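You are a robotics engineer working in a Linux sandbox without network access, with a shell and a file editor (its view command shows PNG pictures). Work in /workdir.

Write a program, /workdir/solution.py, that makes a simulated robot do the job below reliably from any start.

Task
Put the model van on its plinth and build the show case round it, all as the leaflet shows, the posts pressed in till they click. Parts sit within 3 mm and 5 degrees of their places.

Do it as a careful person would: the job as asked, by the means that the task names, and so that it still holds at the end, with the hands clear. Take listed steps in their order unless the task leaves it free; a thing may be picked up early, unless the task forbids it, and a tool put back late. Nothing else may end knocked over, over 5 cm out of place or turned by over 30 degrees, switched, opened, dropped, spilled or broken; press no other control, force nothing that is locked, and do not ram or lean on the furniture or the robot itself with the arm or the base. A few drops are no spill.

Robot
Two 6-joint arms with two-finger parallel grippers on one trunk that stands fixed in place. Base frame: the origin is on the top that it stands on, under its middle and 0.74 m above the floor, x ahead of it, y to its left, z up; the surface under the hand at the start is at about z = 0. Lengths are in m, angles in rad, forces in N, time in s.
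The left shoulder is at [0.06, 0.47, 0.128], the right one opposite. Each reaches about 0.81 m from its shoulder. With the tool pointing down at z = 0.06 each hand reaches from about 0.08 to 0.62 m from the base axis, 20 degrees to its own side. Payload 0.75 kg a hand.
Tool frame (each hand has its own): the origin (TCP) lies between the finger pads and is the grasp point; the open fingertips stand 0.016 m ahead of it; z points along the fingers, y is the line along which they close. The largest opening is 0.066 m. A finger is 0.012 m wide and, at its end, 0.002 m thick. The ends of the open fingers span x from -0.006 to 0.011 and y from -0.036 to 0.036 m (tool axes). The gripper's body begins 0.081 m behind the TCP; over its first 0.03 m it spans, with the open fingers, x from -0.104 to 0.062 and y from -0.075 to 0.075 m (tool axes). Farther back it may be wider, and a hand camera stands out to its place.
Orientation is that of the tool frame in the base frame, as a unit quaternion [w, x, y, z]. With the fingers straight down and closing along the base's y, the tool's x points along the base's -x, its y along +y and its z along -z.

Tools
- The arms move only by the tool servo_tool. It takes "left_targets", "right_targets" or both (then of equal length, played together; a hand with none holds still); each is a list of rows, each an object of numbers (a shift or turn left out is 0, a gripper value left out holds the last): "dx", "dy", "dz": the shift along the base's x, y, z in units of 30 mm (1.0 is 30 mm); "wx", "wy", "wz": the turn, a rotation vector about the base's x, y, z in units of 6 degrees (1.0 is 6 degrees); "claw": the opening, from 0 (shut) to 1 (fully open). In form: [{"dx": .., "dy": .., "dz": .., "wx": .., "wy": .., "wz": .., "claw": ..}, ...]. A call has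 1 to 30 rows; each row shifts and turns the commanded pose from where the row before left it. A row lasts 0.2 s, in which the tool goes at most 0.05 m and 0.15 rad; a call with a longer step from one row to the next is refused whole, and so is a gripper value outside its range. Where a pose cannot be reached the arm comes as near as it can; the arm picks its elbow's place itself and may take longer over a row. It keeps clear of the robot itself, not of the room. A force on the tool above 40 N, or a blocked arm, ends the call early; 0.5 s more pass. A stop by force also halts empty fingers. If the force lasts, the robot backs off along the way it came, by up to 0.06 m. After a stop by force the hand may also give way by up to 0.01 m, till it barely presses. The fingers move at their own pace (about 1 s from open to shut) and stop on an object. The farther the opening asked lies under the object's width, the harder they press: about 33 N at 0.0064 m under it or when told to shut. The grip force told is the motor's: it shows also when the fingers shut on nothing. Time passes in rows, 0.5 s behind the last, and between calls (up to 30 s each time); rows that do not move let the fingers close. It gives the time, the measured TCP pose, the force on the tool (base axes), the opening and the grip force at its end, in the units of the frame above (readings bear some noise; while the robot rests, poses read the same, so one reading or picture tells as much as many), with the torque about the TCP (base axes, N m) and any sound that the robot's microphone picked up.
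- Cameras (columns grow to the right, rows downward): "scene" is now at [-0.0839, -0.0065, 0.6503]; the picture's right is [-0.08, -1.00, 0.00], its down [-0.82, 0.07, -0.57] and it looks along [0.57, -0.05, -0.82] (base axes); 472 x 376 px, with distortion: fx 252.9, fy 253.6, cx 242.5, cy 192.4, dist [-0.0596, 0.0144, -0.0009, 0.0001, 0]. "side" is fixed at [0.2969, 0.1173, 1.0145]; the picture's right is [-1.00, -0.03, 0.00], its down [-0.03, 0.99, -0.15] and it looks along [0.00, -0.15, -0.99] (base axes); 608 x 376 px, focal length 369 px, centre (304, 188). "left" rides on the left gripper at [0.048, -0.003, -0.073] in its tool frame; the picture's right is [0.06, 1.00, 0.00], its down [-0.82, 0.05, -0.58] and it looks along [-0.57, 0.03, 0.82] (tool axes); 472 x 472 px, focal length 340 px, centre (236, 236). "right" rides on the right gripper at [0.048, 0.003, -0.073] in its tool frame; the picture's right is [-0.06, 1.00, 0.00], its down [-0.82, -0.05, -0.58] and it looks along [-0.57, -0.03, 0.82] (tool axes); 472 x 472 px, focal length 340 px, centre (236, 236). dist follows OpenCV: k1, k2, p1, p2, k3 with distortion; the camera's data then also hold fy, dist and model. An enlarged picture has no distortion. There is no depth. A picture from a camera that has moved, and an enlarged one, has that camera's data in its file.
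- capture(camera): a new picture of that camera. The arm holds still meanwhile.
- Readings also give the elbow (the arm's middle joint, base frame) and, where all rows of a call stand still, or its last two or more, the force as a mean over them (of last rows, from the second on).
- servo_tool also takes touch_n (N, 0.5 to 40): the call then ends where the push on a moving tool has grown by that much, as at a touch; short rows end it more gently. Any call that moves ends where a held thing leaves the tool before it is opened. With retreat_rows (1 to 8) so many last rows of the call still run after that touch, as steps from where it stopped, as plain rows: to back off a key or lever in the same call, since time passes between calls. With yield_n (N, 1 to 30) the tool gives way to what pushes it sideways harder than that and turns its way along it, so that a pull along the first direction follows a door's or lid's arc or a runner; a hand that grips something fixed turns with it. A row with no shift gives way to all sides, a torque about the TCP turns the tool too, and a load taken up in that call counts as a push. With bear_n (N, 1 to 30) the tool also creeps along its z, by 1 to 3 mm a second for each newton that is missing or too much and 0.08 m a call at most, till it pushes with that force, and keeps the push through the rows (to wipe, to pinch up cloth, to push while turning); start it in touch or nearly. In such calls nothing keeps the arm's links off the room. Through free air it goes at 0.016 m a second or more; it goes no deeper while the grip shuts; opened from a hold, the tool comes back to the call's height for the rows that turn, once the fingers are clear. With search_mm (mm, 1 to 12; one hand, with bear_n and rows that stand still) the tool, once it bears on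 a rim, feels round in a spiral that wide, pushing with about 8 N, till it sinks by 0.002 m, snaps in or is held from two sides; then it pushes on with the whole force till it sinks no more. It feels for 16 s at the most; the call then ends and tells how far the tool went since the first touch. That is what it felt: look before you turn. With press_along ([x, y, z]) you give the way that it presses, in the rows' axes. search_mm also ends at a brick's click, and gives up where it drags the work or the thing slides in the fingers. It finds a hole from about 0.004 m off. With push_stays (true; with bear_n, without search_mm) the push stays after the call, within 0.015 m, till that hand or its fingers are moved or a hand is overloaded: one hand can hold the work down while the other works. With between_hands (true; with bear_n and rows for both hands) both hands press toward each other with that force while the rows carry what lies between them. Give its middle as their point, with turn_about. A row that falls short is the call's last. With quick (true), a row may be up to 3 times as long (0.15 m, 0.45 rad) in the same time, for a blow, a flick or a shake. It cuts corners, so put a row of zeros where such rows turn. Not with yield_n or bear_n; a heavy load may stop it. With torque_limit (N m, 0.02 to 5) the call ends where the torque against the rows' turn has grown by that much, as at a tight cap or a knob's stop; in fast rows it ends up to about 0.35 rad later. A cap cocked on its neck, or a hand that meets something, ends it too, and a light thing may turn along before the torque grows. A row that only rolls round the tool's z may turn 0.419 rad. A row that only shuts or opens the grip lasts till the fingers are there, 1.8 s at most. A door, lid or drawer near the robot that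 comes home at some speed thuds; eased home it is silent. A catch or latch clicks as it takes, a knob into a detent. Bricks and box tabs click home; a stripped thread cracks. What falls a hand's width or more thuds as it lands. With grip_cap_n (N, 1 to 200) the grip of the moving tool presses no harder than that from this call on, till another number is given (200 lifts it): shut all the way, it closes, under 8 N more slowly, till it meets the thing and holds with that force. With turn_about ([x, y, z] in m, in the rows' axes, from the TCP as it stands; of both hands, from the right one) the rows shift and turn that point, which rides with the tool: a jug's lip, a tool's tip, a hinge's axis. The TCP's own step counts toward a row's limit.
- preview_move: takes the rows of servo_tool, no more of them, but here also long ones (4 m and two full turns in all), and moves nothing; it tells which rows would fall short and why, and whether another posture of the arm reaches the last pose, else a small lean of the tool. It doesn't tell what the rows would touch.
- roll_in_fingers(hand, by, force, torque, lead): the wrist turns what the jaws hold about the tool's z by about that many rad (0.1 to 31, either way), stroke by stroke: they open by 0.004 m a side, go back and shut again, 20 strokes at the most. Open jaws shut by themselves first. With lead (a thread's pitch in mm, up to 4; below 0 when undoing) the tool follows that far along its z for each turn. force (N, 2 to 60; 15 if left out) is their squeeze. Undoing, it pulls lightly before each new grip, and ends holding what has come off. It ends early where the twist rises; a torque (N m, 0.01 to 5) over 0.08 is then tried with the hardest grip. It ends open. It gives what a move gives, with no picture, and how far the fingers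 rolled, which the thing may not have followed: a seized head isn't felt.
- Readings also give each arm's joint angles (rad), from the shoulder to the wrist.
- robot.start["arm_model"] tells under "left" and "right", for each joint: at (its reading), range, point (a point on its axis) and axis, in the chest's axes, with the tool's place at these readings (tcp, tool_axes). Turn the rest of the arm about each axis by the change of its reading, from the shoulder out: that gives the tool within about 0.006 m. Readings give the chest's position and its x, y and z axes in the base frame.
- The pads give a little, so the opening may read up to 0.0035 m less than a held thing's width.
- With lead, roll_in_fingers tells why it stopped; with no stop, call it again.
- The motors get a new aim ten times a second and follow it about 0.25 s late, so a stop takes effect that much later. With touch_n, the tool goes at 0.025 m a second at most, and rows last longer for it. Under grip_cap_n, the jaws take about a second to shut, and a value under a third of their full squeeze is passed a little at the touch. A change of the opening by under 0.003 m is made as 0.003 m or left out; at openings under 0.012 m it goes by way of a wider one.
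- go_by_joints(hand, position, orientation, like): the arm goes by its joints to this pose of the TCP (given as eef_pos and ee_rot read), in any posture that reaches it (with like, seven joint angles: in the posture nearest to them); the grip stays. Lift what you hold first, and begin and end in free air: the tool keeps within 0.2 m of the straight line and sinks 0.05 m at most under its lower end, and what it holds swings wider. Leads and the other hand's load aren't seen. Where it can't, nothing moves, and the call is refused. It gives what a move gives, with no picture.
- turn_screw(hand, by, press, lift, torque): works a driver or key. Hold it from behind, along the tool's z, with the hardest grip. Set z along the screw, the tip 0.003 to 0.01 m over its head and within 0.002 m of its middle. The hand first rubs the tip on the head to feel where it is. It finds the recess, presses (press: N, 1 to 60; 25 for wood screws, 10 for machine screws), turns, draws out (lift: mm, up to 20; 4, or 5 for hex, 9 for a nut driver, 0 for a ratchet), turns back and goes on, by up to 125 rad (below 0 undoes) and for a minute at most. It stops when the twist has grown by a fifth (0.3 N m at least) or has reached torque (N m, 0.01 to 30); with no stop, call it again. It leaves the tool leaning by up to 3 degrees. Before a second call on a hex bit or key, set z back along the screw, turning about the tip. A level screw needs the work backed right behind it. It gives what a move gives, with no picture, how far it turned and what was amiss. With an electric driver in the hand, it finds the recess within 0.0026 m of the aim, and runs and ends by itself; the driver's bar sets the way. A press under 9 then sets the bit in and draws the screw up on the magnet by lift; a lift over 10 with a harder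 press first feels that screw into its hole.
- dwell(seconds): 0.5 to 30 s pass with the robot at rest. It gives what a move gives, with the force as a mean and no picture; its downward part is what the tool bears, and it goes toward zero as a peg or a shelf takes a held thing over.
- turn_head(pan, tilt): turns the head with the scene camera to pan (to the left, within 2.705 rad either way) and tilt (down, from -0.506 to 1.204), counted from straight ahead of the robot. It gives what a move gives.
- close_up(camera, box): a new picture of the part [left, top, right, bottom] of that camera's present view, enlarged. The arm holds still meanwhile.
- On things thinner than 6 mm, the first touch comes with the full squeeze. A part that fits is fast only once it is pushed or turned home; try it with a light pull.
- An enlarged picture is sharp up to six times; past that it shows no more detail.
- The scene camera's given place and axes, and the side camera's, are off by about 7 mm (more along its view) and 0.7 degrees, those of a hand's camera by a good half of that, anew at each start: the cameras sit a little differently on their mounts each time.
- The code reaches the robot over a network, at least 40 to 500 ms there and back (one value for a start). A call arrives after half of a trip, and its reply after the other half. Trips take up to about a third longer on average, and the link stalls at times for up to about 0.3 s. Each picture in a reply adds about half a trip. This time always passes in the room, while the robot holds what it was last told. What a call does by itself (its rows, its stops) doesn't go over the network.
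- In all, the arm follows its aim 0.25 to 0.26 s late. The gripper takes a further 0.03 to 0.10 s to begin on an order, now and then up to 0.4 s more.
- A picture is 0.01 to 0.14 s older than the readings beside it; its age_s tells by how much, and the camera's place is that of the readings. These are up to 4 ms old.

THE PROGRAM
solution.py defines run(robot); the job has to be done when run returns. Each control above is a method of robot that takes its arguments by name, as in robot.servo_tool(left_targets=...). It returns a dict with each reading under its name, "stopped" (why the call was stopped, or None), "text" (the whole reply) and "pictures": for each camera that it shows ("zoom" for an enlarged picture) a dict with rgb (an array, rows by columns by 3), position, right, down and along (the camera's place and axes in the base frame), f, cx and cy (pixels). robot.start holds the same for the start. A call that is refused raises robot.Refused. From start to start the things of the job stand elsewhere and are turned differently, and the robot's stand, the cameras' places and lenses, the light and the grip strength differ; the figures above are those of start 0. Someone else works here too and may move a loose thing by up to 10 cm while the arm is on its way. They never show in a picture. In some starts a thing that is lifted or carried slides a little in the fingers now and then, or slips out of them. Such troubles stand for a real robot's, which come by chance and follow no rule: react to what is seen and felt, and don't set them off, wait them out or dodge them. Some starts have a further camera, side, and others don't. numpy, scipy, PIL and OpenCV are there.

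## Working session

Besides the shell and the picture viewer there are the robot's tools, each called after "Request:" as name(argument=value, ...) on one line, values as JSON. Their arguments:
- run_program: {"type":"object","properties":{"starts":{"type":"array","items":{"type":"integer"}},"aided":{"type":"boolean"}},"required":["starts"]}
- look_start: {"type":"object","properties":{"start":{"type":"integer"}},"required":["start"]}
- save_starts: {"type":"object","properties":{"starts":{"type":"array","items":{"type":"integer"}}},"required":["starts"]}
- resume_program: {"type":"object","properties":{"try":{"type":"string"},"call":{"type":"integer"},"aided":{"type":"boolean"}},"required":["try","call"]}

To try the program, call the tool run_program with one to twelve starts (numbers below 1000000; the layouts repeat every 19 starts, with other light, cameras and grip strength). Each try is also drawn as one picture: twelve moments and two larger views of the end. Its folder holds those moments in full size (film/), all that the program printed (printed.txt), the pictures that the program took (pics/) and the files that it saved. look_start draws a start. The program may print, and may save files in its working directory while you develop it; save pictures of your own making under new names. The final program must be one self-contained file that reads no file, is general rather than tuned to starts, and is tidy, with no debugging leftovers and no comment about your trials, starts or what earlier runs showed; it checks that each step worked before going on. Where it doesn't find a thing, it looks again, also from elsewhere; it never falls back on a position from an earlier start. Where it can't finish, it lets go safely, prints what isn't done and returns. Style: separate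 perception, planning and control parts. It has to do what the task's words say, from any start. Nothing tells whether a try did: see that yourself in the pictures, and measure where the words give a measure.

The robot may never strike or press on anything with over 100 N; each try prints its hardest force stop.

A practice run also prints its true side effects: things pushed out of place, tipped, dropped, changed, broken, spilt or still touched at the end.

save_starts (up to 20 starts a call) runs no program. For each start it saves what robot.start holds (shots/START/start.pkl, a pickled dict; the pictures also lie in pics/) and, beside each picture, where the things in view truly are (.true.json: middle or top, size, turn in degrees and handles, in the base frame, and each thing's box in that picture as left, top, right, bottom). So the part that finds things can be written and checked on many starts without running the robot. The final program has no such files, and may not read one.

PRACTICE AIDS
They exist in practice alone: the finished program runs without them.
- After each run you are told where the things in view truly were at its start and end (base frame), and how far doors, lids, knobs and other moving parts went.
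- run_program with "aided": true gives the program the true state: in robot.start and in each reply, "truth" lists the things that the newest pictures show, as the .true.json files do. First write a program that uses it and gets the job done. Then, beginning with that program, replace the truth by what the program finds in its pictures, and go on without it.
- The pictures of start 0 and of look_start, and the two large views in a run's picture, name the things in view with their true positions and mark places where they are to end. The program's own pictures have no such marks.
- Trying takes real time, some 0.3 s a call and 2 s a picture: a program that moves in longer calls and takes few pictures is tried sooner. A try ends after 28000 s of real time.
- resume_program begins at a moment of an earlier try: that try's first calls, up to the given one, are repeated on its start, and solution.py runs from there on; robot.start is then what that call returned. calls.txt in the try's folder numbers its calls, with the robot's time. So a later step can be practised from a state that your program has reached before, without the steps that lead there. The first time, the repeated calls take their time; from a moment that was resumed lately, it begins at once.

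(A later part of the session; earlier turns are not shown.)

```bash
cd /workdir && cat src/b_model.py
```

```text
# ======================================================================================
# Models
# ======================================================================================

MATERIALS = {
    "room": (190, 165, 125), "mat": (150, 185, 220), "rim": (70, 55, 35), "paper": (215, 215, 210),
    "walnut": (112, 78, 58), "walnut side": (55, 45, 42), "hole": (45, 30, 22),
    "beech": (205, 168, 115), "beech side": (115, 92, 55), "post": (24, 27, 32), "finger": (48, 46, 43),
    "frame": (76, 80, 72), "frame side": (34, 38, 34), "teal": (32, 105, 100), "cream": (225, 217, 203),
    "tyre": (22, 22, 24), "hub": (160, 175, 190), "brass": (140, 98, 18), "glass": (120, 145, 150),
    "hidden": (0, 0, 0),
}
MATERIAL = {name: k for k, name in enumerate(MATERIALS)}
COLOURS = np.array(list(MATERIALS.values()), float)


def edge_tables():
    """For each pair of materials: the direction of the change in colour, and how far to trust it."""
    change = COLOURS[None] - COLOURS[:, None]
    grey = change.mean(2, keepdims=True)
    contrast = grey + 2.5 * (change - grey)
    contrast /= np.linalg.norm(contrast, axis=2, keepdims=True) + 1e-9
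    trust = (np.linalg.norm(change, axis=2) > 45).astype(float)
    for first, second, value in (
            ("room", "beech", 0), ("room", "beech side", 0), ("room", "cream", 0), ("paper", "mat", 0),
            ("walnut side", "mat", 0.15), ("beech side", "mat", 0.15), ("walnut side", "walnut", 0),
            ("rim", "room", 0.1), ("hole", "walnut", 0.3), ("frame", "post", 0.3), ("frame", "tyre", 0.3),
            ("frame", "frame side", 0.3), ("frame", "walnut side", 0), ("frame", "teal", 0.3),
            ("frame side", "walnut", 0.5), ("glass", "mat", 0), ("hidden", None, 0)):
        rows, columns = MATERIAL[first], slice(None) if second is None else MATERIAL[second]
        trust[rows, columns] = trust[columns, rows] = value
    return contrast, trust


CONTRAST, EDGE_TRUST = edge_tables()


class Solid:
    """A convex solid round some corners (mm); side is the material of the faces that don't look up."""

    def __init__(self, corners, material, side=None, traced=True):
        self.corners = np.asarray(corners, float) * MM
        hull = ConvexHull(self.corners)
        planes, face = np.unique(np.round(hull.equations, 6) + 0.0, axis=0, return_inverse=True)
        self.normals, self.offsets = planes[:, :3], -planes[:, 3]
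        self.materials = MATERIAL[material], MATERIAL[side or material]
        pairs = {tuple(sorted(np.delete(simplex, k))) for i, simplex in enumerate(hull.simplices) for k in range(3)
                 if face[i] != face[hull.neighbors[i, k]]}
        self.lines = self.corners[np.array(sorted(pairs))] if traced and material != "hidden" else np.zeros((0, 2, 3))


class Shape:
    """Solids for looking at, lines to trace besides their edges, and eight-cornered blocks to keep clear of."""

    def __init__(self, solids, bulk=None, lines=()):
        self.solids = solids
        self.lines = np.concatenate([solid.lines for solid in solids] + [np.reshape(lines, (-1, 2, 3)) * MM])
        self.bulk = np.array([solid.corners for solid in solids]) if bulk is None else np.array(bulk, float) * MM
        corners = self.bulk.reshape(-1, 3)
        self.middle = (corners.min(0) + corners.max(0)) / 2


class Frame:
    """A pose that may ride on another frame."""

    def __init__(self, T, parent=None):
        self.parent, self.local = parent, np.array(T)

    @property
    def T(self):
        return self.local if self.parent is None else self.parent.T @ self.local

    @T.setter
    def T(self, T):
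        self.local = T if self.parent is None else inverse(self.parent.T) @ T

    def rides_on(self, frame):
        return self is frame or (self.parent is not None and self.parent.rides_on(frame))

    def attach(self, parent):
        T, self.parent = self.T, parent
        self.T = T


class Body(Frame):
    def __init__(self, name, shape, T, parent=None):
        super().__init__(T, parent)
        self.name, self.shape = name, shape

    def bulk(self, T=None):
        return apply(self.T if T is None else T, self.shape.bulk)

    def corners(self, T=None):
        return self.bulk(T).reshape(-1, 3)

    def middle(self):
        return apply(self.T, self.shape.middle)


def block(xs, ys, zs):
    return np.array(list(itertools.product(xs, ys, zs)), float)


def slab(x, y, half_x, half_y, zs):
    return block((x - half_x, x + half_x), (y - half_y, y + half_y), zs)


def rounded(half_x, rear, front, z, radius):
    """The corners of a level rectangle with rounded corners."""
    return [(side * (half_x - a), y, z) for side in (-1, 1)
            for a, b in ((0, radius), (0.3 * radius, 0.3 * radius), (radius, 0)) for y in (rear + b, front - b)]


def circle(radius, count):
    return [(radius * math.cos(a), radius * math.sin(a)) for a in np.arange(count) * 2 * np.pi / count]


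# The kit's measures, in millimetres.
MAT_TOP, PLINTH_TOP, RACK_FLOOR, SOCKET_FLOOR, CASE_TOP = 8, 28, 9, 18, 89
SOCKETS = ((45, -80), (-45, -80), (45, 80), (-45, 80))
POST_RACK = ((90, 161), (90, 211), (90, 261), (90, 311))
LONG_RACKS, SHORT_RACKS = ((30, -236), (115, -236)), ((-58, -178), (-58, -300))
LONG_HALF, SHORT_HALF, PANE_HEIGHT, POST_HEIGHT = 75.4, 40.4, 60.4, 72


def board_shape():
    racks = [slab(90, 236, 13.95, 91.9, (MAT_TOP, 19))]
    racks += [slab(x, y, 8.92, half + 6.45, (MAT_TOP, 21))
              for places, half in ((LONG_RACKS, LONG_HALF), (SHORT_RACKS, SHORT_HALF)) for x, y in places]
    return Shape([Solid(slab(20, 0, 144.8, 369.7, (0, MAT_TOP)), "mat", "rim")]
                 + [Solid(rack, "beech", "beech side") for rack in racks])


def plinth_shape():
    body = slab(0, 0, 58.9, 93.9, (MAT_TOP, PLINTH_TOP))
    holes = [Solid(slab(x, y, 7.55, 7.55, (PLINTH_TOP - 1, PLINTH_TOP + 0.002)), "hole") for x, y in SOCKETS]
    return Shape([Solid(body, "walnut", "walnut side")] + holes, [body])


def leaflet_shape():
    sheet = [(x + behind, y, z) for x, z in ((0, 1), (152, 264)) for y in (-210, 210) for behind in (0, 2)]
    return Shape([Solid(sheet, "paper")])


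def post_shape():
    """A foot, and on it a core with four ribs; the grooves between them widen at the top."""
    ribs = [np.vstack([block((2 * a, 6.88 * a), (2 * b, 6.88 * b), (11, POST_HEIGHT - 4)),
                       block((3.25 * a, 6.88 * a), (3.25 * b, 6.88 * b), (POST_HEIGHT,))])
            for a in (-1, 1) for b in (-1, 1)]
    trunk = [slab(0, 0, 6.88, 6.88, (0, 11)), slab(0, 0, 3.25, 3.25, (11, POST_HEIGHT))]
    return Shape([Solid(corners, "post") for corners in trunk + ribs], [slab(0, 0, 7, 7, (0, POST_HEIGHT))])


def pane_shape(half):
    bars = (((-half, half), (0, 4.2)), ((-half, half), (PANE_HEIGHT - 4.2, PANE_HEIGHT)),
            ((-half, 4.2 - half), (0, PANE_HEIGHT)), ((half - 4.2, half), (0, PANE_HEIGHT)))
    return Shape([Solid(block((-1.47, 1.47), ys, zs), "frame", "frame side") for ys, zs in bars],
                 [slab(0, 0, 1.5, half, (0, PANE_HEIGHT))])


def lid_shape():
    frame = slab(0, 0, 56.1, 91.1, (0, 9.5))
    knob = [(x, y, z) for radius, z in ((7.5, 9.5), (9.2, 27), (8.7, 29.5)) for x, y in circle(radius, 16)]
    return Shape([Solid(frame, "walnut", "walnut side"), Solid(slab(0, 0, 36.6, 71.6, (8.5, 9.502)), "glass"),
                  Solid(knob, "brass")], [frame, slab(0, 0, 9, 9, (9.5, 30))])


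def van_shape():
    """The van with its bonnet toward y and its origin on the ground between the wheels."""
    body = rounded(22.9, -59.2, 57.7, 7.7, 2) + rounded(22.9, -59.2, 57.7, 23.3, 2) + rounded(22.9, -59.2, 49.2, 28, 2)
    cabin = rounded(21.5, -58.4, 28.1, 28, 3) + rounded(21.5, -55.6, 20.1, 44.4, 3) + rounded(19.4, -53.5, 18, 46.5, 3)
    screen = [(x, y - inset, z) for x in (-17.6, 17.6) for y, z in ((28.12, 28), (21.24, 42.1)) for inset in (0, 1)]
    solids = [Solid(body, "teal"), Solid(cabin, "cream"), Solid(screen, "tyre")]
    solids += [Solid(slab(0, y, 21, 2, (7, 12)), "hidden") for y in (-60, 59)]
    for side in (-1, 1):
        window = ((-5.1, 29.5), (22.4, 29.5), (-5.1, 41.5), (16.6, 41.5))
        solids.append(Solid([(side * x, y, z) for x in (20.5, 21.51) for y, z in window], "tyre"))
        for axle in (-35.1, 35.1):
            for radius, xs, material in ((9.1, (17, 23.95), "tyre"), (6.3, (23, 23.96), "hub")):
                solids.append(Solid([(side * x, axle + y, 9.3 + z) for x in xs for y, z in circle(radius, 12)], material))
    return Shape(solids, [block((-24, 24), (-62, 60), (0, 28)), block((-21.5, 21.5), (-58, 28), (28, 47))])


def finger_shape(side):
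    """A finger in the hand's frame, with the hand shut."""
    tip = np.array([(7.9, 0, 14.4), (-2.04, 0, 14.4), (7.9, 1.7, 14.4), (-2.04, 1.7, 14.4)]) * (1, side, 1)
    base = np.array([(31.5, 6.6, -50), (-25.65, 6.6, -50), (20.35, 30.8, -50), (-14.5, 30.8, -50)]) * (1, side, 1)
    slant = base - tip
    return Shape([Solid(np.vstack([tip, tip + 1.27 * slant]), "finger", traced=False)],
                 lines=[tip[:2], (tip[1], tip[1] + 0.6 * slant[1]), (tip[2], tip[2] + 0.4 * slant[2])])


def hidden_shape(*blocks):
    return Shape([Solid(corners, "hidden") for corners in blocks])


BOARD, PLINTH, LEAFLET = board_shape(), plinth_shape(), leaflet_shape()
FINGERS = {side: finger_shape(side) for side in (-1, 1)}
PALM = hidden_shape(block((-35, 35), (-75, 75), (-115, -81)), block((-104, -30), (-28, 28), (-135, -81)),
                    block((30, 62), (-22, 22), (-115, -78)), block((-40, 35), (-40, 40), (-235, -115)))
UPPER_ARM, FOREARM = hidden_shape(slab(-10, 0, 55, 45, (0, 330))), hidden_shape(slab(0, 0, 32, 42, (-30, 320)))


class Kind(NamedTuple):
    """A kind of part. It is gripped across its x, or at any of turns equal steps round its z."""
    name: str
    shape: Shape
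    colours: tuple      # the materials to find it by, the most telling first
    likeness: int       # how many turns round z leave it the same
    turns: int
    width: float        # between the pads
    opening: float      # of the fingers round it
    grip_height: float
    grip_offsets: tuple
    depth: float        # how far it sinks into its place


VAN = Kind("van", van_shape(), ("teal", "cream"), 1, 2, 45 * MM, 62 * MM, 30 * MM, (-5 * MM,), 2 * MM)
POST = Kind("post", post_shape(), ("post",), 4, 4, 14 * MM, 32 * MM, 62 * MM, (0,), 10 * MM)
LONG_PANE = Kind("long pane", pane_shape(LONG_HALF), ("frame",), 2, 2, 3 * MM, 20 * MM, 56 * MM, (0,), 61 * MM)
SHORT_PANE = Kind("short pane", pane_shape(SHORT_HALF), ("frame",), 2, 2, 3 * MM, 20 * MM, 56 * MM,
                  (0, -15 * MM, 15 * MM), 61 * MM)
LID = Kind("lid", lid_shape(), ("walnut", "brass"), 2, 24, 18 * MM, 40 * MM, 28 * MM, (0,), 4 * MM)


class Part(Body):
    def __init__(self, kind, T):
        super().__init__(kind.name, kind.shape, T)
        self.kind, self.installed, self.grip = kind, False, None

    def drift(self):
        """How far the part lies off its planned grip, in the hand's axes."""
        return gap(self.local @ self.grip, pose())

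    def between_pads(self):
        """Its pose in the hand, had the pads set it straight between them."""
        return local_step(self.drift() * (1, 0, 1, 0, 1, 0)) @ inverse(self.grip)


def spot(x, y, z, yaw=0.0):
    return flat_pose(x * MM, y * MM, z * MM, yaw)


class Place(Frame):
    """Where the leaflet wants a part, on the plinth."""

    def __init__(self, name, kind, T, plinth):
        super().__init__(T, plinth)
        self.name, self.kind, self.part, self.clicked = name, kind, None, False

    def done(self):
        return self.part is not None and (self.clicked or self.kind is not POST)


CORNERS = ("back right", "front right", "back left", "front left")
LEAFLET_ORDER = ([("van", VAN, spot(0, 1, PLINTH_TOP - 2))]
                 + [(f"{corner} post", POST, spot(x, y, SOCKET_FLOOR)) for corner, (x, y) in zip(CORNERS, SOCKETS)]
                 + [("back pane", LONG_PANE, spot(45, 0, PLINTH_TOP)),
                    ("left pane", SHORT_PANE, spot(0, 80, PLINTH_TOP, 90 * DEG)),
                    ("right pane", SHORT_PANE, spot(0, -80, PLINTH_TOP, 90 * DEG)),
                    ("front pane", LONG_PANE, spot(-45, 0, PLINTH_TOP)),
                    ("lid", LID, spot(0, 0, CASE_TOP - 4))])


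class Bench:
    """What is believed to be where."""

    def __init__(self):
        self.board, self.plinth = Body("board", BOARD, pose()), Body("plinth", PLINTH, pose())
        self.fixtures = [self.board, self.plinth]
        self.parts = [Part(kind, spot(x, y, RACK_FLOOR)) for kind, places in (
            (POST, POST_RACK), (LONG_PANE, LONG_RACKS), (SHORT_PANE, SHORT_RACKS)) for x, y in places]
        self.places = [Place(*step, self.plinth) for step in LEAFLET_ORDER]

    def loose(self, kind):
        return [part for part in self.parts if part.kind is kind and not part.installed]

    def next_place(self):
        return next((place for place in self.places if not place.done()), None)

    def bodies(self):
        return self.fixtures + self.parts

    def floor(self, point):
        """The height of the plinth, the mat or the table under a point."""
        for corners in (self.plinth.corners(), self.board.bulk()[0]):
            if (point[:2] > corners.min(0)[:2]).all() and (point[:2] < corners.max(0)[:2]).all():
                return corners[:, 2].max()
        return 0.0
```

```bash
cd /workdir && cat src/d_see.py
```

```text
# ======================================================================================
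# Perception: finding things, and where the hands truly are
# ======================================================================================

class Trouble(Exception):
    """A step didn't work out as it should."""


class Calibration:
    """Learns from looks how an arm's true hand lies off its readings (a Kalman filter).

    The state: the base's pose, the joints' offsets, their sag, the hand's offset, and the joints' play,
    which is forgotten as the arm moves on.
    """

    PLAY = 0.15 * DEG

    def __init__(self, kinematics):
        self.kinematics, self.base, self.last = kinematics, pose(), np.zeros(6)
        self.state = np.zeros((5, 6))
        self.covariance = np.diag(np.r_[spread(9 * MM, 0.8 * DEG), [2.5 * DEG] * 6, [1.5 * DEG] * 6,
                                        spread(3 * MM, 0.7 * DEG), [self.PLAY] * 6] ** 2)

    def weight_shares(self, q):
        """Roughly how much of the arm's weight each joint bears."""
        lever = self.kinematics.jacobian(q)[2]
        return lever / np.array([1, 0.6, 0.4, 0.4, 0.4, 1])

    def move_on(self, q):
        kept = np.exp(-np.abs(q - self.last) / 0.25 - np.abs(q - self.last).max() / 0.5)
        fading = np.r_[np.ones(24), kept]
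        self.state[4] *= kept
        self.covariance *= np.outer(fading, fading)
        self.covariance[24:, 24:] += np.diag((1.02 - kept ** 2) * self.PLAY ** 2)
        self.last = q

    def offsets(self, q):
        return self.state[1] + self.state[2] * self.weight_shares(q) + self.state[4]

    def origin(self):
        return nudged(self.base, self.state[0])

    def hand(self, q):
        return self.origin() @ self.kinematics.forward(q + self.offsets(q)) @ local_step(self.state[3])

    def joints(self, hand):
        """The readings at which the hand truly has this pose."""
        true = self.kinematics.solve(inverse(self.origin()) @ hand @ inverse(local_step(self.state[3])))
        return true - self.offsets(true - self.state[1])

    def slopes(self, q):
        origin, hand = self.origin(), self.hand(q)
        by_base = np.eye(6)
        by_base[:3, 3:] = -cross_matrix(hand[:3, 3] - origin[:3, 3])
        by_joints = np.kron(np.eye(2), origin[:3, :3]) @ self.kinematics.jacobian(q + self.offsets(q))
        return np.hstack([by_base, by_joints, by_joints * self.weight_shares(q),
                          np.kron(np.eye(2), hand[:3, :3]), by_joints])

    def doubt(self, q):
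        slopes = self.slopes(q)
        return slopes @ self.covariance @ slopes.T + np.diag(spread(0.15 * MM, 0.05 * DEG) ** 2)

    def learn(self, q, hand, uncertainty):
        """Takes in the outcome of a fit that began from doubt(q)."""
        before = self.doubt(q)
        gain = self.covariance @ self.slopes(q).T @ np.linalg.inv(before)
        for _ in range(2):
            self.state += (gain @ gap(hand, self.hand(q))).reshape(5, 6)
        self.covariance -= gain @ (before - uncertainty) @ gain.T


class Hand(Frame):
    """An arm as the model sees it: the hand's true pose, and all that rides on it."""

    def __init__(self, link, side):
        super().__init__(pose())
        self.link, self.side = link, side
        start = link.robot.start
        self.kinematics = Kinematics(start["arm_model"][side], np.array(start["chest position"]))
        self.calibration = Calibration(self.kinematics)
        self.camera = Frame(inverse(self.read_pose()) @ stated_camera(start["pictures"][side]), self)
        self.fingers = [Body("finger", FINGERS[k], pose(), self) for k in (-1, 1)]
        self.palm = Body("palm", PALM, pose(), self)
        self.links = [Body("arm", shape, pose()) for shape in (UPPER_ARM, FOREARM)]

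    def read(self, name):
        return self.link.reading[f"{self.side}_{name}"]

    def read_pose(self):
        return self.link.tools[self.side]

    def joints(self):
        return self.kinematics.solve(self.read_pose())

    def update(self):
        q = self.joints()
        self.T = self.calibration.hand(q)
        for body, T in zip(self.links, self.kinematics.chain(q + self.calibration.offsets(q))):
            body.T = self.calibration.origin() @ T
        for finger, k in zip(self.fingers, (-1, 1)):
            finger.local = pose((0, k * (self.read("opening") / 2 - 0.07 * MM), 0))
        return self

    def belief(self):
        self.calibration.move_on(self.joints())
        return Belief(self.update(), self.calibration.doubt(self.joints()))

    def holds(self, part):
        width = part.kind.width
        return part.parent is self and abs(self.read("opening") - width) < min(4.5 * MM, 0.7 * width)

    def bodies(self):
        return self.fingers + [self.palm] + self.links


def likeness(rgb, material):
    """How like a material each pixel looks, from 0 to 1, in light or shade."""
    difference = np.log(rgb + 15) - np.log(COLOURS[MATERIAL[material]] + 15).astype(np.float32)
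    brightness = difference.mean(-1)
    tint = ((difference - brightness[..., None]) ** 2).sum(-1)
    return np.exp(-0.5 * (tint / TINT_SPREAD.get(material, 0.16) ** 2 + (brightness / 0.55) ** 2) ** 2)


TINT_SPREAD = {"teal": 0.4, "brass": 0.5, "walnut": 0.25, "mat": 0.2}
UNLIKE = {"teal": ("leaflet", "plinth"), "cream": ("plinth",), "post": ("plinth",), "frame": ("plinth",)}


def pixel_grid(left, top, width, height):
    return np.stack(np.meshgrid(left + np.arange(width), top + np.arange(height)), -1).reshape(-1, 2).astype(float)


def point_at_height(view, pixel, z):
    camera = view.camera.T
    ray = camera[:3, :3] @ view.rays(np.array([pixel], float))[0]
    return camera[:3, 3] + ray * (z - camera[2, 3]) / ray[2]


def best_overlay(view, bodies, votes):
    """Slides the picture of the bodies over the votes for each material: the best score and shift in pixels."""
    outline = view.project(np.vstack([body.corners() for body in bodies]))
    corner, size = np.floor(outline.min(0)).astype(int), np.ceil(np.ptp(outline, axis=0)).astype(int) + 1
    reach, step = int(size.max() / 3), max(1, int(size.max() / 90))
    labels = cast(view, bodies, corner + step * pixel_grid(0, 0, *(size // step)))[2].reshape(size[::-1] // step)
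    span = (size + 2 * reach) // step
    window = (corner - reach + step * pixel_grid(0, 0, *span)).astype(np.float32).reshape(span[1], span[0], 2)
    scores = sum(cv2.matchTemplate(cv2.remap(vote, window[..., 0], window[..., 1], cv2.INTER_NEAREST),
                                   np.float32(labels == MATERIAL[material]), cv2.TM_CCORR)
                 for material, vote in votes.items())
    _, score, _, best = cv2.minMaxLoc(scores)
    return score * step ** 2, step * np.array(best) - reach


def overlay_poses(view, body, riders, votes, seed, stances, floor):
    """Each stance of the body, put where its picture best overlays the votes near the seed pixel."""
    found = []
    for rot in stances:
        lowest = (body.shape.bulk @ rot[2]).min()
        middle = rot @ body.shape.middle
        pixel = np.array(seed, float)
        z = floor(point_at_height(view, pixel, MAT_TOP * MM + middle[2] - lowest)) + middle[2] - lowest
        body.T = pose(point_at_height(view, pixel, z) - middle, rot)
        score, shift = best_overlay(view, [body] + riders, votes)
        found.append((score, pose(point_at_height(view, pixel + shift, z) - middle, rot)))
    return found


def stances_of(kind):
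    """The ways in which a part may rest."""
    lying = about_y(90 * DEG)
    rests = {POST.name: (lying,), LONG_PANE.name: (lying,), SHORT_PANE.name: (lying,)}.get(kind.name, (np.eye(3),))
    whole = 360 if kind.likeness == 1 else 180
    return [about_z(yaw * DEG) @ rest for rest in rests for yaw in range(0, whole, 12)]


class Observer:
    """Takes the pictures and keeps the bench and the hands true to them."""

    def __init__(self, link, bench, hands):
        self.link, self.bench, self.hands = link, bench, hands
        self.cameras = {"scene": Frame(pose()), **{hand.side: hand.camera for hand in hands}}
        self.wide = {name: View(link.robot.start["pictures"][name], camera) for name, camera in self.cameras.items()}

    def bodies(self):
        return self.bench.bodies() + [body for hand in self.hands for body in hand.bodies()]

    def picture(self, name, points=None, margin=10 * MM):
        """The camera's whole view, or an enlarged one round some points."""
        wide = self.wide[name]
        low, size = np.zeros(2), wide.size
        if points is not None:
            seen = apply(inverse(wide.camera.T), points)
            pixels = wide.pixels(seen)
            extent = np.ptp(pixels, axis=0) + 2 * margin * wide.f / seen[:, 2].min()
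            size = np.ceil(wide.size * np.clip((extent / wide.size).max(), 1 / 6, 1))
            low = np.round(np.clip((pixels.min(0) + pixels.max(0) - size) / 2, 0, wide.size - size))
        return self.link.picture(name, (*low, *(low + size)))

    def view(self, name, points=None, margin=10 * MM):
        return View(self.picture(name, points, margin), self.cameras[name])

    def find_fingers(self, hand):
        """Sets the hand's camera straight by its fingers: they alone are dark both now and at the start."""
        view = View(self.picture(hand.side), Frame(hand.camera.local))
        view.rgb = np.maximum(view.rgb, self.wide[hand.side].rgb).clip(0, 130)
        fingers = [Body(finger.name, finger.shape, finger.local) for finger in hand.update().fingers]
        stated, best = view.camera.T, GOOD_FIT
        for offset in itertools.product((0, -7 * MM, 7 * MM), (0,), (0, -7 * MM, 7 * MM)):
            view.camera.T = shifted(stated, offset)
            belief = Belief(view.camera, spread(4 * MM, 0.35 * DEG), mean=stated)
            share = Fit([view], fingers, fingers, [belief]).search().refine().agreement()[0]
            if share > best:
                best, hand.camera.local = share, view.camera.T

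    def find_board(self):
        """Places the scene camera, and with it the robot, in the board's frame."""
        picture, camera = self.picture("scene"), self.cameras["scene"]
        stated = stated_camera(picture)
        view, board = View(picture, Frame(stated)), Body("board", BOARD, pose())
        votes = {name: 2 * likeness(view.rgb, name) - 1 for name in ("mat", "walnut")}
        seed = cv2.minMaxLoc(cv2.blur(votes["mat"], (int(view.f * 0.7), int(view.f * 0.2))))[3]
        for yaws in (range(-30, 31, 10), range(-30, 31, 2)):
            board.T = max(overlay_poses(view, board, [Body("plinth", PLINTH, pose(), board)], votes, seed,
                                        [about_z(yaw * DEG) for yaw in yaws], lambda point: 0.0),
                          key=lambda found: found[0])[1]
            seed = view.project(board.middle())
        stand = Frame(pose())
        camera.parent, camera.local, view.camera = stand, inverse(board.T) @ stated, camera
        beliefs = [Belief(stand, spread(np.array([6, 6, 1]) * MM, np.array([0.1, 0.1, 1.5]) * DEG)),
                   Belief(camera, spread(7 * MM, 0.7 * DEG), stand)]
        bodies = self.bench.bodies()
        Fit([view], bodies, bodies, beliefs).search().refine()
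        views = [self.view("scene", slab(0, y, 130, 120, (0, 60)) * MM) for y in (-240, 240)]
        views.append(self.view("scene", self.bench.plinth.corners()))
        fit = Fit(views, bodies, bodies, beliefs).refine((8, 5, 3, 2))
        camera.attach(None)
        for hand in self.hands:
            hand.calibration.base = camera.T @ inverse(stated)
            hand.update()
        return fit.agreement(self.bench.fixtures)[0] > GOOD_FIT

    def find_leaflet(self):
        """The leaflet stands behind the board; the hands have to keep clear of it."""
        leaflet = Body("leaflet", LEAFLET, pose())
        view = self.view("scene", slab(280, 0, 130, 380, (0, 270)) * MM)
        table = view.mask([slab(260, 0, 100, 380, (0,)) * MM])
        votes = {"paper": np.float32(table * (2 * likeness(self.balanced(view), "paper") - 0.6))}
        seed = view.project(np.array([280, 0, 132]) * MM)
        for _ in range(3):
            leaflet.T = overlay_poses(view, leaflet, [], votes, seed, [np.eye(3)], lambda point: 0.0)[0][1]
            seed = view.project(leaflet.middle())
        belief = Belief(leaflet, spread(np.array([12, 12, 0.3]) * MM, np.array([0.1, 0.5, 3]) * DEG))
        if Fit([view], self.bodies() + [leaflet], [leaflet], [belief]).search().refine().agreement()[0] > 0.4:
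            self.bench.fixtures.append(leaflet)

    def balanced(self, view):
        """The picture's colours, scaled so that the mat has its usual one; glare counts as cream."""
        pixels = 6 * pixel_grid(0, 0, *(view.size // 6))
        pixels = pixels[cast(view, self.bodies(), pixels)[2] == MATERIAL["mat"]]
        if len(pixels) < 30:
            return view.rgb
        scaled = view.rgb * np.float32(COLOURS[MATERIAL["mat"]] / np.median(view.colours(pixels), axis=0))
        return np.where(view.rgb.min(-1, keepdims=True) > 225, np.float32(COLOURS[MATERIAL["cream"]]), scaled)

    def votes_for(self, part, view):
        """For each of the part's colours, how much each pixel speaks for the part being there."""
        rgb, bench, votes = self.balanced(view), view.mask([slab(10, 0, 270, 450, (0, 50)) * MM]), {}
        for name in part.kind.colours:
            known = [block for body in self.bodies() for block in body.bulk()
                     if body is not part and body.name not in ("board",) + UNLIKE.get(name, ())]
            votes[name] = np.float32(np.where(bench & ~view.mask(known, grown=2), 1.6 * likeness(rgb, name) - 0.6, -0.1))
        return votes

    def find(self, kind, name="scene"):
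        """Searches one camera's view of the bench for a part that may lie anywhere."""
        part = Part(kind, pose())
        self.bench.parts.append(part)
        view = self.view(name, slab(10, 0, 200, 420, (0,)) * MM if name == "scene" else None)
        votes = self.votes_for(part, view)
        signs, found = cv2.GaussianBlur(votes[part.kind.colours[0]].clip(0), (0, 0), view.f * 0.02), []
        for _ in range(4):
            seed = cv2.minMaxLoc(signs)[3]
            cv2.circle(signs, seed, int(view.f * 0.08), 0, -1)
            found += overlay_poses(view, part, [], votes, seed, stances_of(part.kind), self.bench.floor)
        found.sort(key=lambda guess: -guess[0])
        tried = []
        for score, guess in found[:12]:
            if score <= 0.6 * found[0][0] or any(like_poses(part.kind, guess, T, 15 * MM, 20 * DEG) for T in tried):
                continue
            tried.append(guess)
            part.T = guess
            closer = self.view(name, part.corners(), 20 * MM)
            for deviation in (spread(np.array([5, 5, 2]) * MM, np.array([4, 4, 7]) * DEG), spread(2 * MM, 3 * DEG)):
                fit = self.fit([closer], [part], [Belief(part, deviation)]).search().refine()
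            share, count = fit.agreement()
            if share > GOOD_FIT and count > 40:
                return True
        self.bench.parts.remove(part)
        return False

    def fit(self, views, wanted, beliefs):
        return Fit(views, self.bodies(), wanted, beliefs)

    def look(self, hands, part=None, scene=False, guesses=()):
        """Measures the hands, a part with them, and with the scene camera the plinth too.

        The first hand's camera takes in all it can. Returns whether the part was seen near its believed place,
        or near one of the guesses.
        """
        self.link.settle()
        for hand in self.hands:
            hand.update()
        plinth = self.bench.plinth
        focus = plinth.corners() if part is None else np.vstack([part.corners(), part.corners() - (0, 0, 25 * MM)])
        views = [self.view(hand.side, focus if k else None, 22 * MM) for k, hand in enumerate(hands)]
        views += [self.view("scene", np.vstack([focus, plinth.corners()]))] if scene else []
        marks = [body for body in self.bench.bodies() if body is not part and body.name != "leaflet"
                 and (body in self.bench.fixtures or body.installed or body.kind not in (VAN, LID))]
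        riders = [body for body in marks if body.rides_on(plinth)]
        beliefs = self.follow(views[-1:], riders, lambda slack: sliding_belief(plinth, slack)) if scene else []
        if scene and not beliefs and Edges(views[-1], self.bodies(), [plinth]).weight.sum() > 80:
            raise Trouble("the plinth isn't where it was")
        for view, hand in zip(list(views), hands):
            beliefs.append(hand.belief())
            share, count = self.fit([view], marks, beliefs[-1:]).search().refine().agreement()
            if share < POOR_FIT and count > 20:
                hand.update()
                views.remove(view)
        found = self.follow(views, [part], lambda slack: part_belief(part, slack), guesses) if part else []
        if views:
            fit = self.fit(views, marks + [part] * len(found), beliefs + found).refine((3, 2))
            seen_at = part.T if part else None
            for hand in hands:
                hand.calibration.learn(hand.joints(), hand.T, fit.uncertainty(hand))
                hand.update()
            if found:
                part.T = seen_at
        return bool(found)

    def follow(self, views, bodies, believe, guesses=()):
        """Fits a thing at each guess, where it was, and as if it had moved. Returns the belief that holds, if any."""
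        frame, outcomes = believe(1).frame, []
        before = frame.T
        trials = [(guess, 1, -0.05) for guess in guesses] + [(before, 1, 0.0), (before, 4, 0.03), (before, 14, 0.06)]
        for frame.T, slack, handicap in trials:
            belief = believe(slack)
            fit = self.fit(views, bodies, [belief])
            share, count = (fit.refine((4, 3, 2)) if slack == 1 else fit.search().refine()).agreement()
            if share > POOR_FIT and count > 15:
                outcomes.append((share - handicap, [belief], frame.T))
                if share > 0.94:
                    break
        _, beliefs, frame.T = max(outcomes, key=lambda outcome: outcome[0], default=(0, [], before))
        return beliefs


GOOD_FIT, POOR_FIT = 0.6, 0.45


def sliding_belief(body, slack):
    return Belief(body, slack * spread(np.array([0.2, 0.2, 0.01]) * MM, np.array([0.005, 0.005, 0.1]) * DEG))


def part_belief(part, slack):
    """How far a part may be off: in the fingers it slides and turns in the pads' plane."""
    if not isinstance(part.parent, Hand):
        return Belief(part, slack * spread(0.4 * MM, 0.4 * DEG), part.parent)
    about_pads = np.eye(6)
    about_pads[:3, 3:] = -cross_matrix(part.local[:3, 3])
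    root = about_pads * spread(np.array([slack, 0.7, slack]) * 0.4 * MM, np.array([0.8, slack, 1.6]) * 0.5 * DEG)
    return Belief(part, root @ root.T, part.parent, part.between_pads())


def twins(kind, T):
    """The poses in which a part of this kind looks the same as in T."""
    return [T @ flat_pose(0, 0, 0, 2 * np.pi * k / kind.likeness) for k in range(kind.likeness)]


def nearest_twin(kind, T, other):
    return max(twins(kind, T), key=lambda twin: np.trace(twin[:3, :3].T @ other[:3, :3]))


def like_poses(kind, first, second, distance, angle):
    step = gap(nearest_twin(kind, first, second), second)
    return norm(step[:3]) < distance and norm(step[3:]) < angle
```

```bash
cd /workdir && cat src/e_plan.py src/f_arm.py
```

```text
# ======================================================================================
# Planning
# ======================================================================================

PAD = 2.5 * MM          # the pads' middle along the hand's x
STAND_OFF = 55 * MM     # the hand comes to a part, and leaves it, along this much of its z
LIFT, HOVER = 28 * MM, 19 * MM
TILTS = np.array([0, 12, -12, 22, -22, 30, -30, 38, -38, 46, -46]) * DEG
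TABLE = slab(0, 0, 900, 900, (-50, 0))[None] * MM
OFF_THE_MAT = np.array([slab(100, side * 600, 300, 205, (0, 150)) for side in (-1, 1)]) * MM
ALL_WAYS = np.array([about_z(yaw * DEG) @ about_y(lean * DEG) @ UP
                     for lean in (30, 60, 90) for yaw in range(0, 360, 20)])


def clearance(moving, fixed):
    """A lower bound on the distance between two sets of eight-cornered blocks."""
    blocks = np.concatenate([moving, fixed])
    edges = np.concatenate([blocks[:, [1, 2, 4]] - blocks[:, :1], blocks[:, [6, 5, 3]] - blocks[:, 7:]])
    ways = np.cross(edges, np.roll(edges, 1, axis=1)).reshape(-1, 3)
    ways = np.vstack([ways / np.linalg.norm(ways, axis=1)[:, None], ALL_WAYS]).T
    first, second = moving @ ways, fixed @ ways
    return np.maximum(first.min(1)[:, None] - second.max(1), second.min(1) - first.max(1)[:, None]).max(2).min()


def hand_bulk(T, opening):
    return apply(T, np.concatenate([FINGERS[k].bulk + (0, k * opening / 2, 0) for k in (-1, 1)] + [PALM.bulk]))


def posture_cost(q):
    """How awkward a posture is; infinite near a joint's end or with the arm stretched."""
    _, shoulder, elbow, twist, bend, roll = q
    if not (shoulder < 1.3 and 0.42 < elbow < 2.6 and abs(twist) < 1.7 and 0.4 < bend < 2.08 and abs(roll) < 2.9):
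        return np.inf
    excess = np.array([(0.85 - elbow) / 0.3, (bend - 1.85) / 0.2, (0.8 - bend) / 0.3, (abs(roll) - 2.4) / 0.4])
    return (excess.clip(0) ** 2).sum() + 0.05 * roll ** 2


def grips_of(kind, upright):
    """Poses of the hand in a part's frame. A part that lies flat is taken by the very fingertips."""
    pull_back = pose((-PAD, 0, 0 if upright else -8 * MM))
    for k, tilt, offset in itertools.product(range(kind.turns), TILTS, kind.grip_offsets):
        rot = about_z(np.pi / 2 + 2 * np.pi * k / kind.turns) @ about_y(np.pi + tilt)
        yield (tilt / (30 * DEG)) ** 2 + (offset / 0.03) ** 2, pose((0, offset, kind.grip_height), rot) @ pull_back


def backed(T, distance=STAND_OFF):
    return T @ pose((0, 0, -distance))


def fingertip(tilt):
    """The lowest point of the shut fingers, in the hand's frame."""
    return np.array([2.9 - 4.5 * np.sign(tilt), 0, 14.4]) * MM


class Transfer(NamedTuple):
    cost: float
    hand: Hand
    part: Part
    grip: np.ndarray    # the hand's pose in the part's frame
    start: np.ndarray   # the part's pose before
    goal: Frame         # and after


class Planner:
    def __init__(self, bench, hands):
        self.bench, self.hands = bench, hands

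    def obstacles(self, without=None):
        return np.concatenate([TABLE] + [body.bulk() for body in self.bench.bodies() if body is not without])

    def transfer(self, part, start, goal, depth):
        """The best way to take a part from start to goal in one grip, or None."""
        options = []
        for hand, (cost, grip) in itertools.product(self.hands, grips_of(part.kind, lean_of(start) < 45 * DEG)):
            cost += self.stroke_cost(hand, start @ grip, LIFT)
            if cost < np.inf:
                options += [Transfer(cost + self.stroke_cost(hand, twin @ grip, depth + HOVER)
                                     + 0.15 * norm(gap(twin, start)[3:]) ** 2, hand, part, grip, start, Frame(twin))
                            for twin in twins(part.kind, goal)]
        best, obstacles = None, self.obstacles(part)
        for option in sorted(options, key=lambda option: option.cost):
            if option.cost >= (best.cost if best else np.inf):
                break
            room = min(clearance(hand_bulk(backed(T @ option.grip, back), part.kind.opening), obstacles)
                       for T in (start, option.goal.T) for back in (0, STAND_OFF / 2, STAND_OFF))
            cost = option.cost + 3 * max(0, 1 - room / (10 * MM)) ** 2
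            if room > 0.5 * MM and cost < (best.cost if best else np.inf):
                best = option._replace(cost=cost)
        return best

    @staticmethod
    def stroke_cost(hand, T, rise):
        return max(posture_cost(hand.calibration.joints(each)) for each in (raised(T, rise), T, backed(T)))

    def step(self, parts, place):
        """The best transfer of one of the parts to the place, or else to a spot from where there is one."""
        options = [self.transfer(part, part.T, place.T, part.kind.depth) for part in parts]
        best = min(filter(None, options), key=lambda option: option.cost, default=None)
        if best:
            best.goal.attach(self.bench.plinth)
        elif place.kind in (VAN, LID):
            best = self.staging(parts[0], place.T)
        if best is None:
            raise Trouble("no hand can bring it to its place")
        return best

    def staging(self, part, goal):
        """A transfer to a free place on the mat, from where the part can go to its goal."""
        others = self.obstacles(part)
        others = others[others[..., 2].max(1) > (MAT_TOP + 1) * MM]
        mat, best = self.bench.board.bulk()[0], None
        places = sorted(itertools.product(range(-80, 121, 25), range(-250, 301, 25)), key=norm)
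        for (x, y), yaw in itertools.product(places, range(0, 360 // part.kind.likeness, 30)):
            place = spot(x, y, MAT_TOP, yaw * DEG)
            footprint = part.corners(place)[:, :2]
            if (np.any(footprint < mat.min(0)[:2] - 15 * MM) or np.any(footprint > mat.max(0)[:2] + 15 * MM)
                    or clearance(part.bulk(place), others) < 10 * MM):
                continue
            first = self.transfer(part, part.T, place, 0)
            second = first and self.transfer(part, place, goal, part.kind.depth)
            if second and first.cost + second.cost < (best.cost if best else np.inf):
                best = first._replace(cost=first.cost + second.cost)
            if best and best.cost < 2 + norm((x, y)) / 25:
                break
        return best

    def press(self, post):
        """The hand, and its pose, whose shut fingertips bear best on the post's top."""
        top, options = apply(post.T, (0, 0, POST_HEIGHT * MM)), []
        for hand, yaw, tilt in itertools.product(self.hands, range(0, 360, 45), TILTS[:5]):
            T = pose(top, about_z(yaw * DEG) @ about_y(np.pi + tilt)) @ pose(-fingertip(tilt))
            options.append((self.stroke_cost(hand, T, LIFT) + (tilt / (15 * DEG)) ** 2, hand, T))
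        cost, hand, T = min(options, key=lambda option: option[0])
        if cost == np.inf:
            raise Trouble("no hand reaches its top")
        return hand, T

    def vantage(self, hand):
        """Where an idle hand waits: at its own side, with the plinth in its camera's view."""
        side = 1 if hand.side == "left" else -1
        return pose((-10 * MM, side * 380 * MM, 250 * MM), about_z(-side * np.pi / 2) @ about_y(np.pi - 36 * DEG))

    def route(self, hand, goal, opening, load=None):
        """Joint angles along a way to the goal, which rises over all that stands between."""
        calibration = hand.calibration
        obstacles = np.concatenate([self.obstacles(load), OFF_THE_MAT] + [
            body.bulk() for other in self.hands if other is not hand for body in other.bodies()])

        def room(q):
            T = calibration.hand(q)
            bulk = hand_bulk(T, opening)
            return clearance(bulk if load is None else np.concatenate([bulk, load.bulk(T @ load.local)]), obstacles)

        def lifted(q, level):
            T = calibration.hand(q)
            rise = max(0.0, level - T[2, 3])
            straight = calibration.joints(raised(T, rise))
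            if posture_cost(straight) < posture_cost(q) + 1:
                return straight
            return q - np.eye(6)[1] * rise / norm((T[:3, 3] - apply(calibration.origin(), hand.kinematics.shoulder))[:2])

        start, end = hand.joints(), calibration.joints(goal)
        ends = [(calibration.hand(q)[:3, 3], room(q)) for q in (start, end)]
        best = (-np.inf, None)
        for level in (0.0, 0.13, 0.16, 0.19, 0.22, 0.26, 0.3):
            path = joint_path(hand.kinematics, [start, lifted(start, level), lifted(end, level), end], 12 * MM)
            spare = min(room(q) - min([25 * MM] + [near - 3 * MM + 0.1 * norm(calibration.hand(q)[:3, 3] - point)
                                                   for point, near in ends]) for q in path)
            best = max(best, (spare, path), key=lambda option: option[0])
            if spare >= 0:
                break
        return best[1]


def effort(first, second):
    """The size of a move between two poses, with a turn counted as the way of a point 0.22 m out."""
    step = gap(first, second)
    return max(norm(step[:3]), 0.22 * norm(step[3:]))


def joint_path(kinematics, corners, spacing):
    path = [corners[0]]
    for start, end in zip(corners, corners[1:]):
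        coarse = [kinematics.forward(q) for q in np.linspace(start, end, 9)]
        count = math.ceil(8 * max(map(effort, coarse, coarse[1:])) / spacing - 1e-6)
        path += list(np.linspace(start, end, count + 1)[1:])


# ======================================================================================
# Control
# ======================================================================================

ROW_UNITS, FULL_OPENING = spread(30 * MM, 6 * DEG), 66 * MM
JOINT_STIFFNESS = np.array([55, 340, 280, 14, 55, 10])     # N m / rad
PRESS_STEP, PRESS_LIMIT = 2.5, 35.0                         # N


class Link:
    """Makes the robot's calls, and keeps the newest readings and each tool's pose as read."""

    def __init__(self, robot):
        self.robot, self.reading, self.tools, self.clicks = robot, {}, {}, 0
        self.note(robot.start)

    def note(self, reading):
        self.reading = reading
        for side in ("left", "right"):
            w, x, y, z = reading[f"{side}_ee_rot"]
            self.tools[side] = pose(reading[f"{side}_eef_pos"], Rotation.from_quat([x, y, z, w]).as_matrix())

    def ask(self, name, **arguments):
        try:
            reply = getattr(self.robot, name)(**arguments)
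        except self.robot.Refused as refusal:
            raise Trouble(f"the robot refused a call: {refusal}") from refusal
        self.clicks += bool(re.search("heard:.*(snap|click)", reply["text"]))
        return reply

    def call(self, name, **arguments):
        self.note(self.ask(name, **arguments))
        return self.reading

    def picture(self, camera, box):
        return self.ask("close_up", camera=camera, box=[int(edge) for edge in box])["pictures"]["zoom"]

    def settle(self):
        """An arm may creep on after a move; this waits for it and reads its pose anew."""
        self.call("dwell", seconds=0.6)


class Arm:
    """Moves one hand. The soft joints trail their command, so fine moves are steered by the readings."""

    def __init__(self, link, hand):
        self.link, self.hand = link, hand
        self.drag = 5.0     # the upward force that friction alone shows while the hand sinks

    def send(self, steps, opening=None, **options):
        """Plays one row for each step of the command (a shift and a turn, base axes). Tells whether all ran."""
        rows = [dict(zip(("dx", "dy", "dz", "wx", "wy", "wz"), map(float, step / ROW_UNITS))) for step in steps]
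        if opening is not None:
            rows[0]["claw"] = float(np.clip(opening / FULL_OPENING, 0, 1))
        for chunk in np.array_split(np.array(rows), math.ceil(len(rows) / 30)):
            reply = self.link.call("servo_tool", **{f"{self.hand.side}_targets": list(chunk)}, **options)
            if reply["stopped"]:
                break
        self.hand.update()
        if "left the tool" in (reply["stopped"] or ""):
            raise Trouble("it slipped out of the fingers")
        return not reply["stopped"]

    def follow(self, path, opening=None):
        """Runs along joint angles, with a gentle start and end."""
        forward = self.hand.kinematics.forward
        poses = [forward(q) for q in path]
        way = np.r_[0, np.cumsum(list(map(effort, poses, poses[1:])))]
        share = np.linspace(0, 1, math.ceil(way[-1] / (22 * MM)) + 3)
        marks = way[-1] * (share - 0.35 * np.sin(2 * np.pi * share) / (2 * np.pi))
        poses = [forward([np.interp(mark, way, column) for column in path.T]) for mark in marks]
        if not self.send(list(map(gap, poses[1:], poses)), opening):
            raise Trouble(f"the {self.hand.side} arm was stopped on its way")

    def correction(self, goal):
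        """The step of the command that would bring the true hand to the goal."""
        return gap(self.hand.kinematics.forward(self.hand.calibration.joints(goal)), self.hand.read_pose())

    def shift(self, step, pace=10 * MM, **options):
        """Moves the command along a straight line."""
        count = max(1, math.ceil(max(norm(step[:3]), 0.22 * norm(step[3:])) / pace))
        return self.send([step / count] * count, **options)

    def reach(self, goal, sideways=1.0 * MM, upward=2.0 * MM, tries=5):
        """Goes straight to the goal, and corrects until it is within the given distances."""
        for k in range(tries):
            miss = gap(goal, self.hand.T)
            if norm(miss[:2]) < sideways and abs(miss[2]) < upward and norm(miss[3:]) < 1 * DEG:
                return True
            step = self.correction(goal)
            if k and abs(miss[2]) < upward:
                step[2] = 0
            if not self.shift(step):
                break
        return False

    def push(self):
        return self.hand.read("wrist_force")[2]

    def steer(self, goal, down, gain):
        """The step of the command that lowers the hand, and takes that share off its miss of the goal's plumb line."""
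        plumb = self.correction(raised(self.hand.T, -down))
        return plumb + gain * (self.correction(raised(goal, self.hand.T[2, 3] - goal[2, 3] - down)) - plumb)

    def sink(self, goal, height, gain=0.8):
        """Lowers the hand to a height over the goal, keeping it plumb over it. Tells whether it got there.

        Where something holds it up, the strain that has built up is taken back.
        """
        strain = np.zeros(6)
        while (above := self.hand.T[2, 3] - goal[2, 3]) > height:
            if -strain[2] > (4 * MM if self.push() > self.drag + 7 else 30 * MM):
                self.shift(-strain)
                return False
            down = np.clip((above - height) / 3, 2 * MM, 8 * MM)
            before, step = self.hand.read_pose(), self.steer(goal, down, gain)
            if not self.shift(step):
                return False
            strain += step - gap(self.hand.read_pose(), before)
            if strain[2] > 0 or above - (self.hand.T[2, 3] - goal[2, 3]) > 0.7 * down:
                strain[:] = 0
                self.drag += 0.1 * (np.clip(self.push(), 4, 12) - self.drag)
        return True

    def rise(self, height):
        self.reach(raised(self.hand.T, height), sideways=5 * MM, upward=8 * MM)

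    def lean(self, point, force):
        """The step of the command that makes a point of the hand push straight down with more force."""
        kinematics, q = self.hand.kinematics, self.hand.joints()
        wrench = np.r_[-UP, np.cross(self.hand.T[:3, :3] @ point, -UP)] * force
        torques = kinematics.jacobian(q + self.hand.calibration.offsets(q)).T @ wrench
        return kinematics.jacobian(q) @ (torques / JOINT_STIFFNESS)

    def bear(self, goal, point):
        """Pushes down with a point of the hand, harder and harder and plumb over the goal, until something clicks."""
        clicks, pushed = self.link.clicks, np.zeros(6)
        for _ in range(30):
            if self.link.clicks > clicks or self.push() > PRESS_LIMIT or self.hand.T[2, 3] < goal[2, 3] - 5 * MM:
                break
            step = self.lean(point, PRESS_STEP) + self.steer(goal, 0, 0.8)
            if not self.shift(step):
                return
            pushed += step
        self.shift(-pushed)

    def set_fingers(self, opening):
        return self.send([np.zeros(6)] * 2, opening)
```

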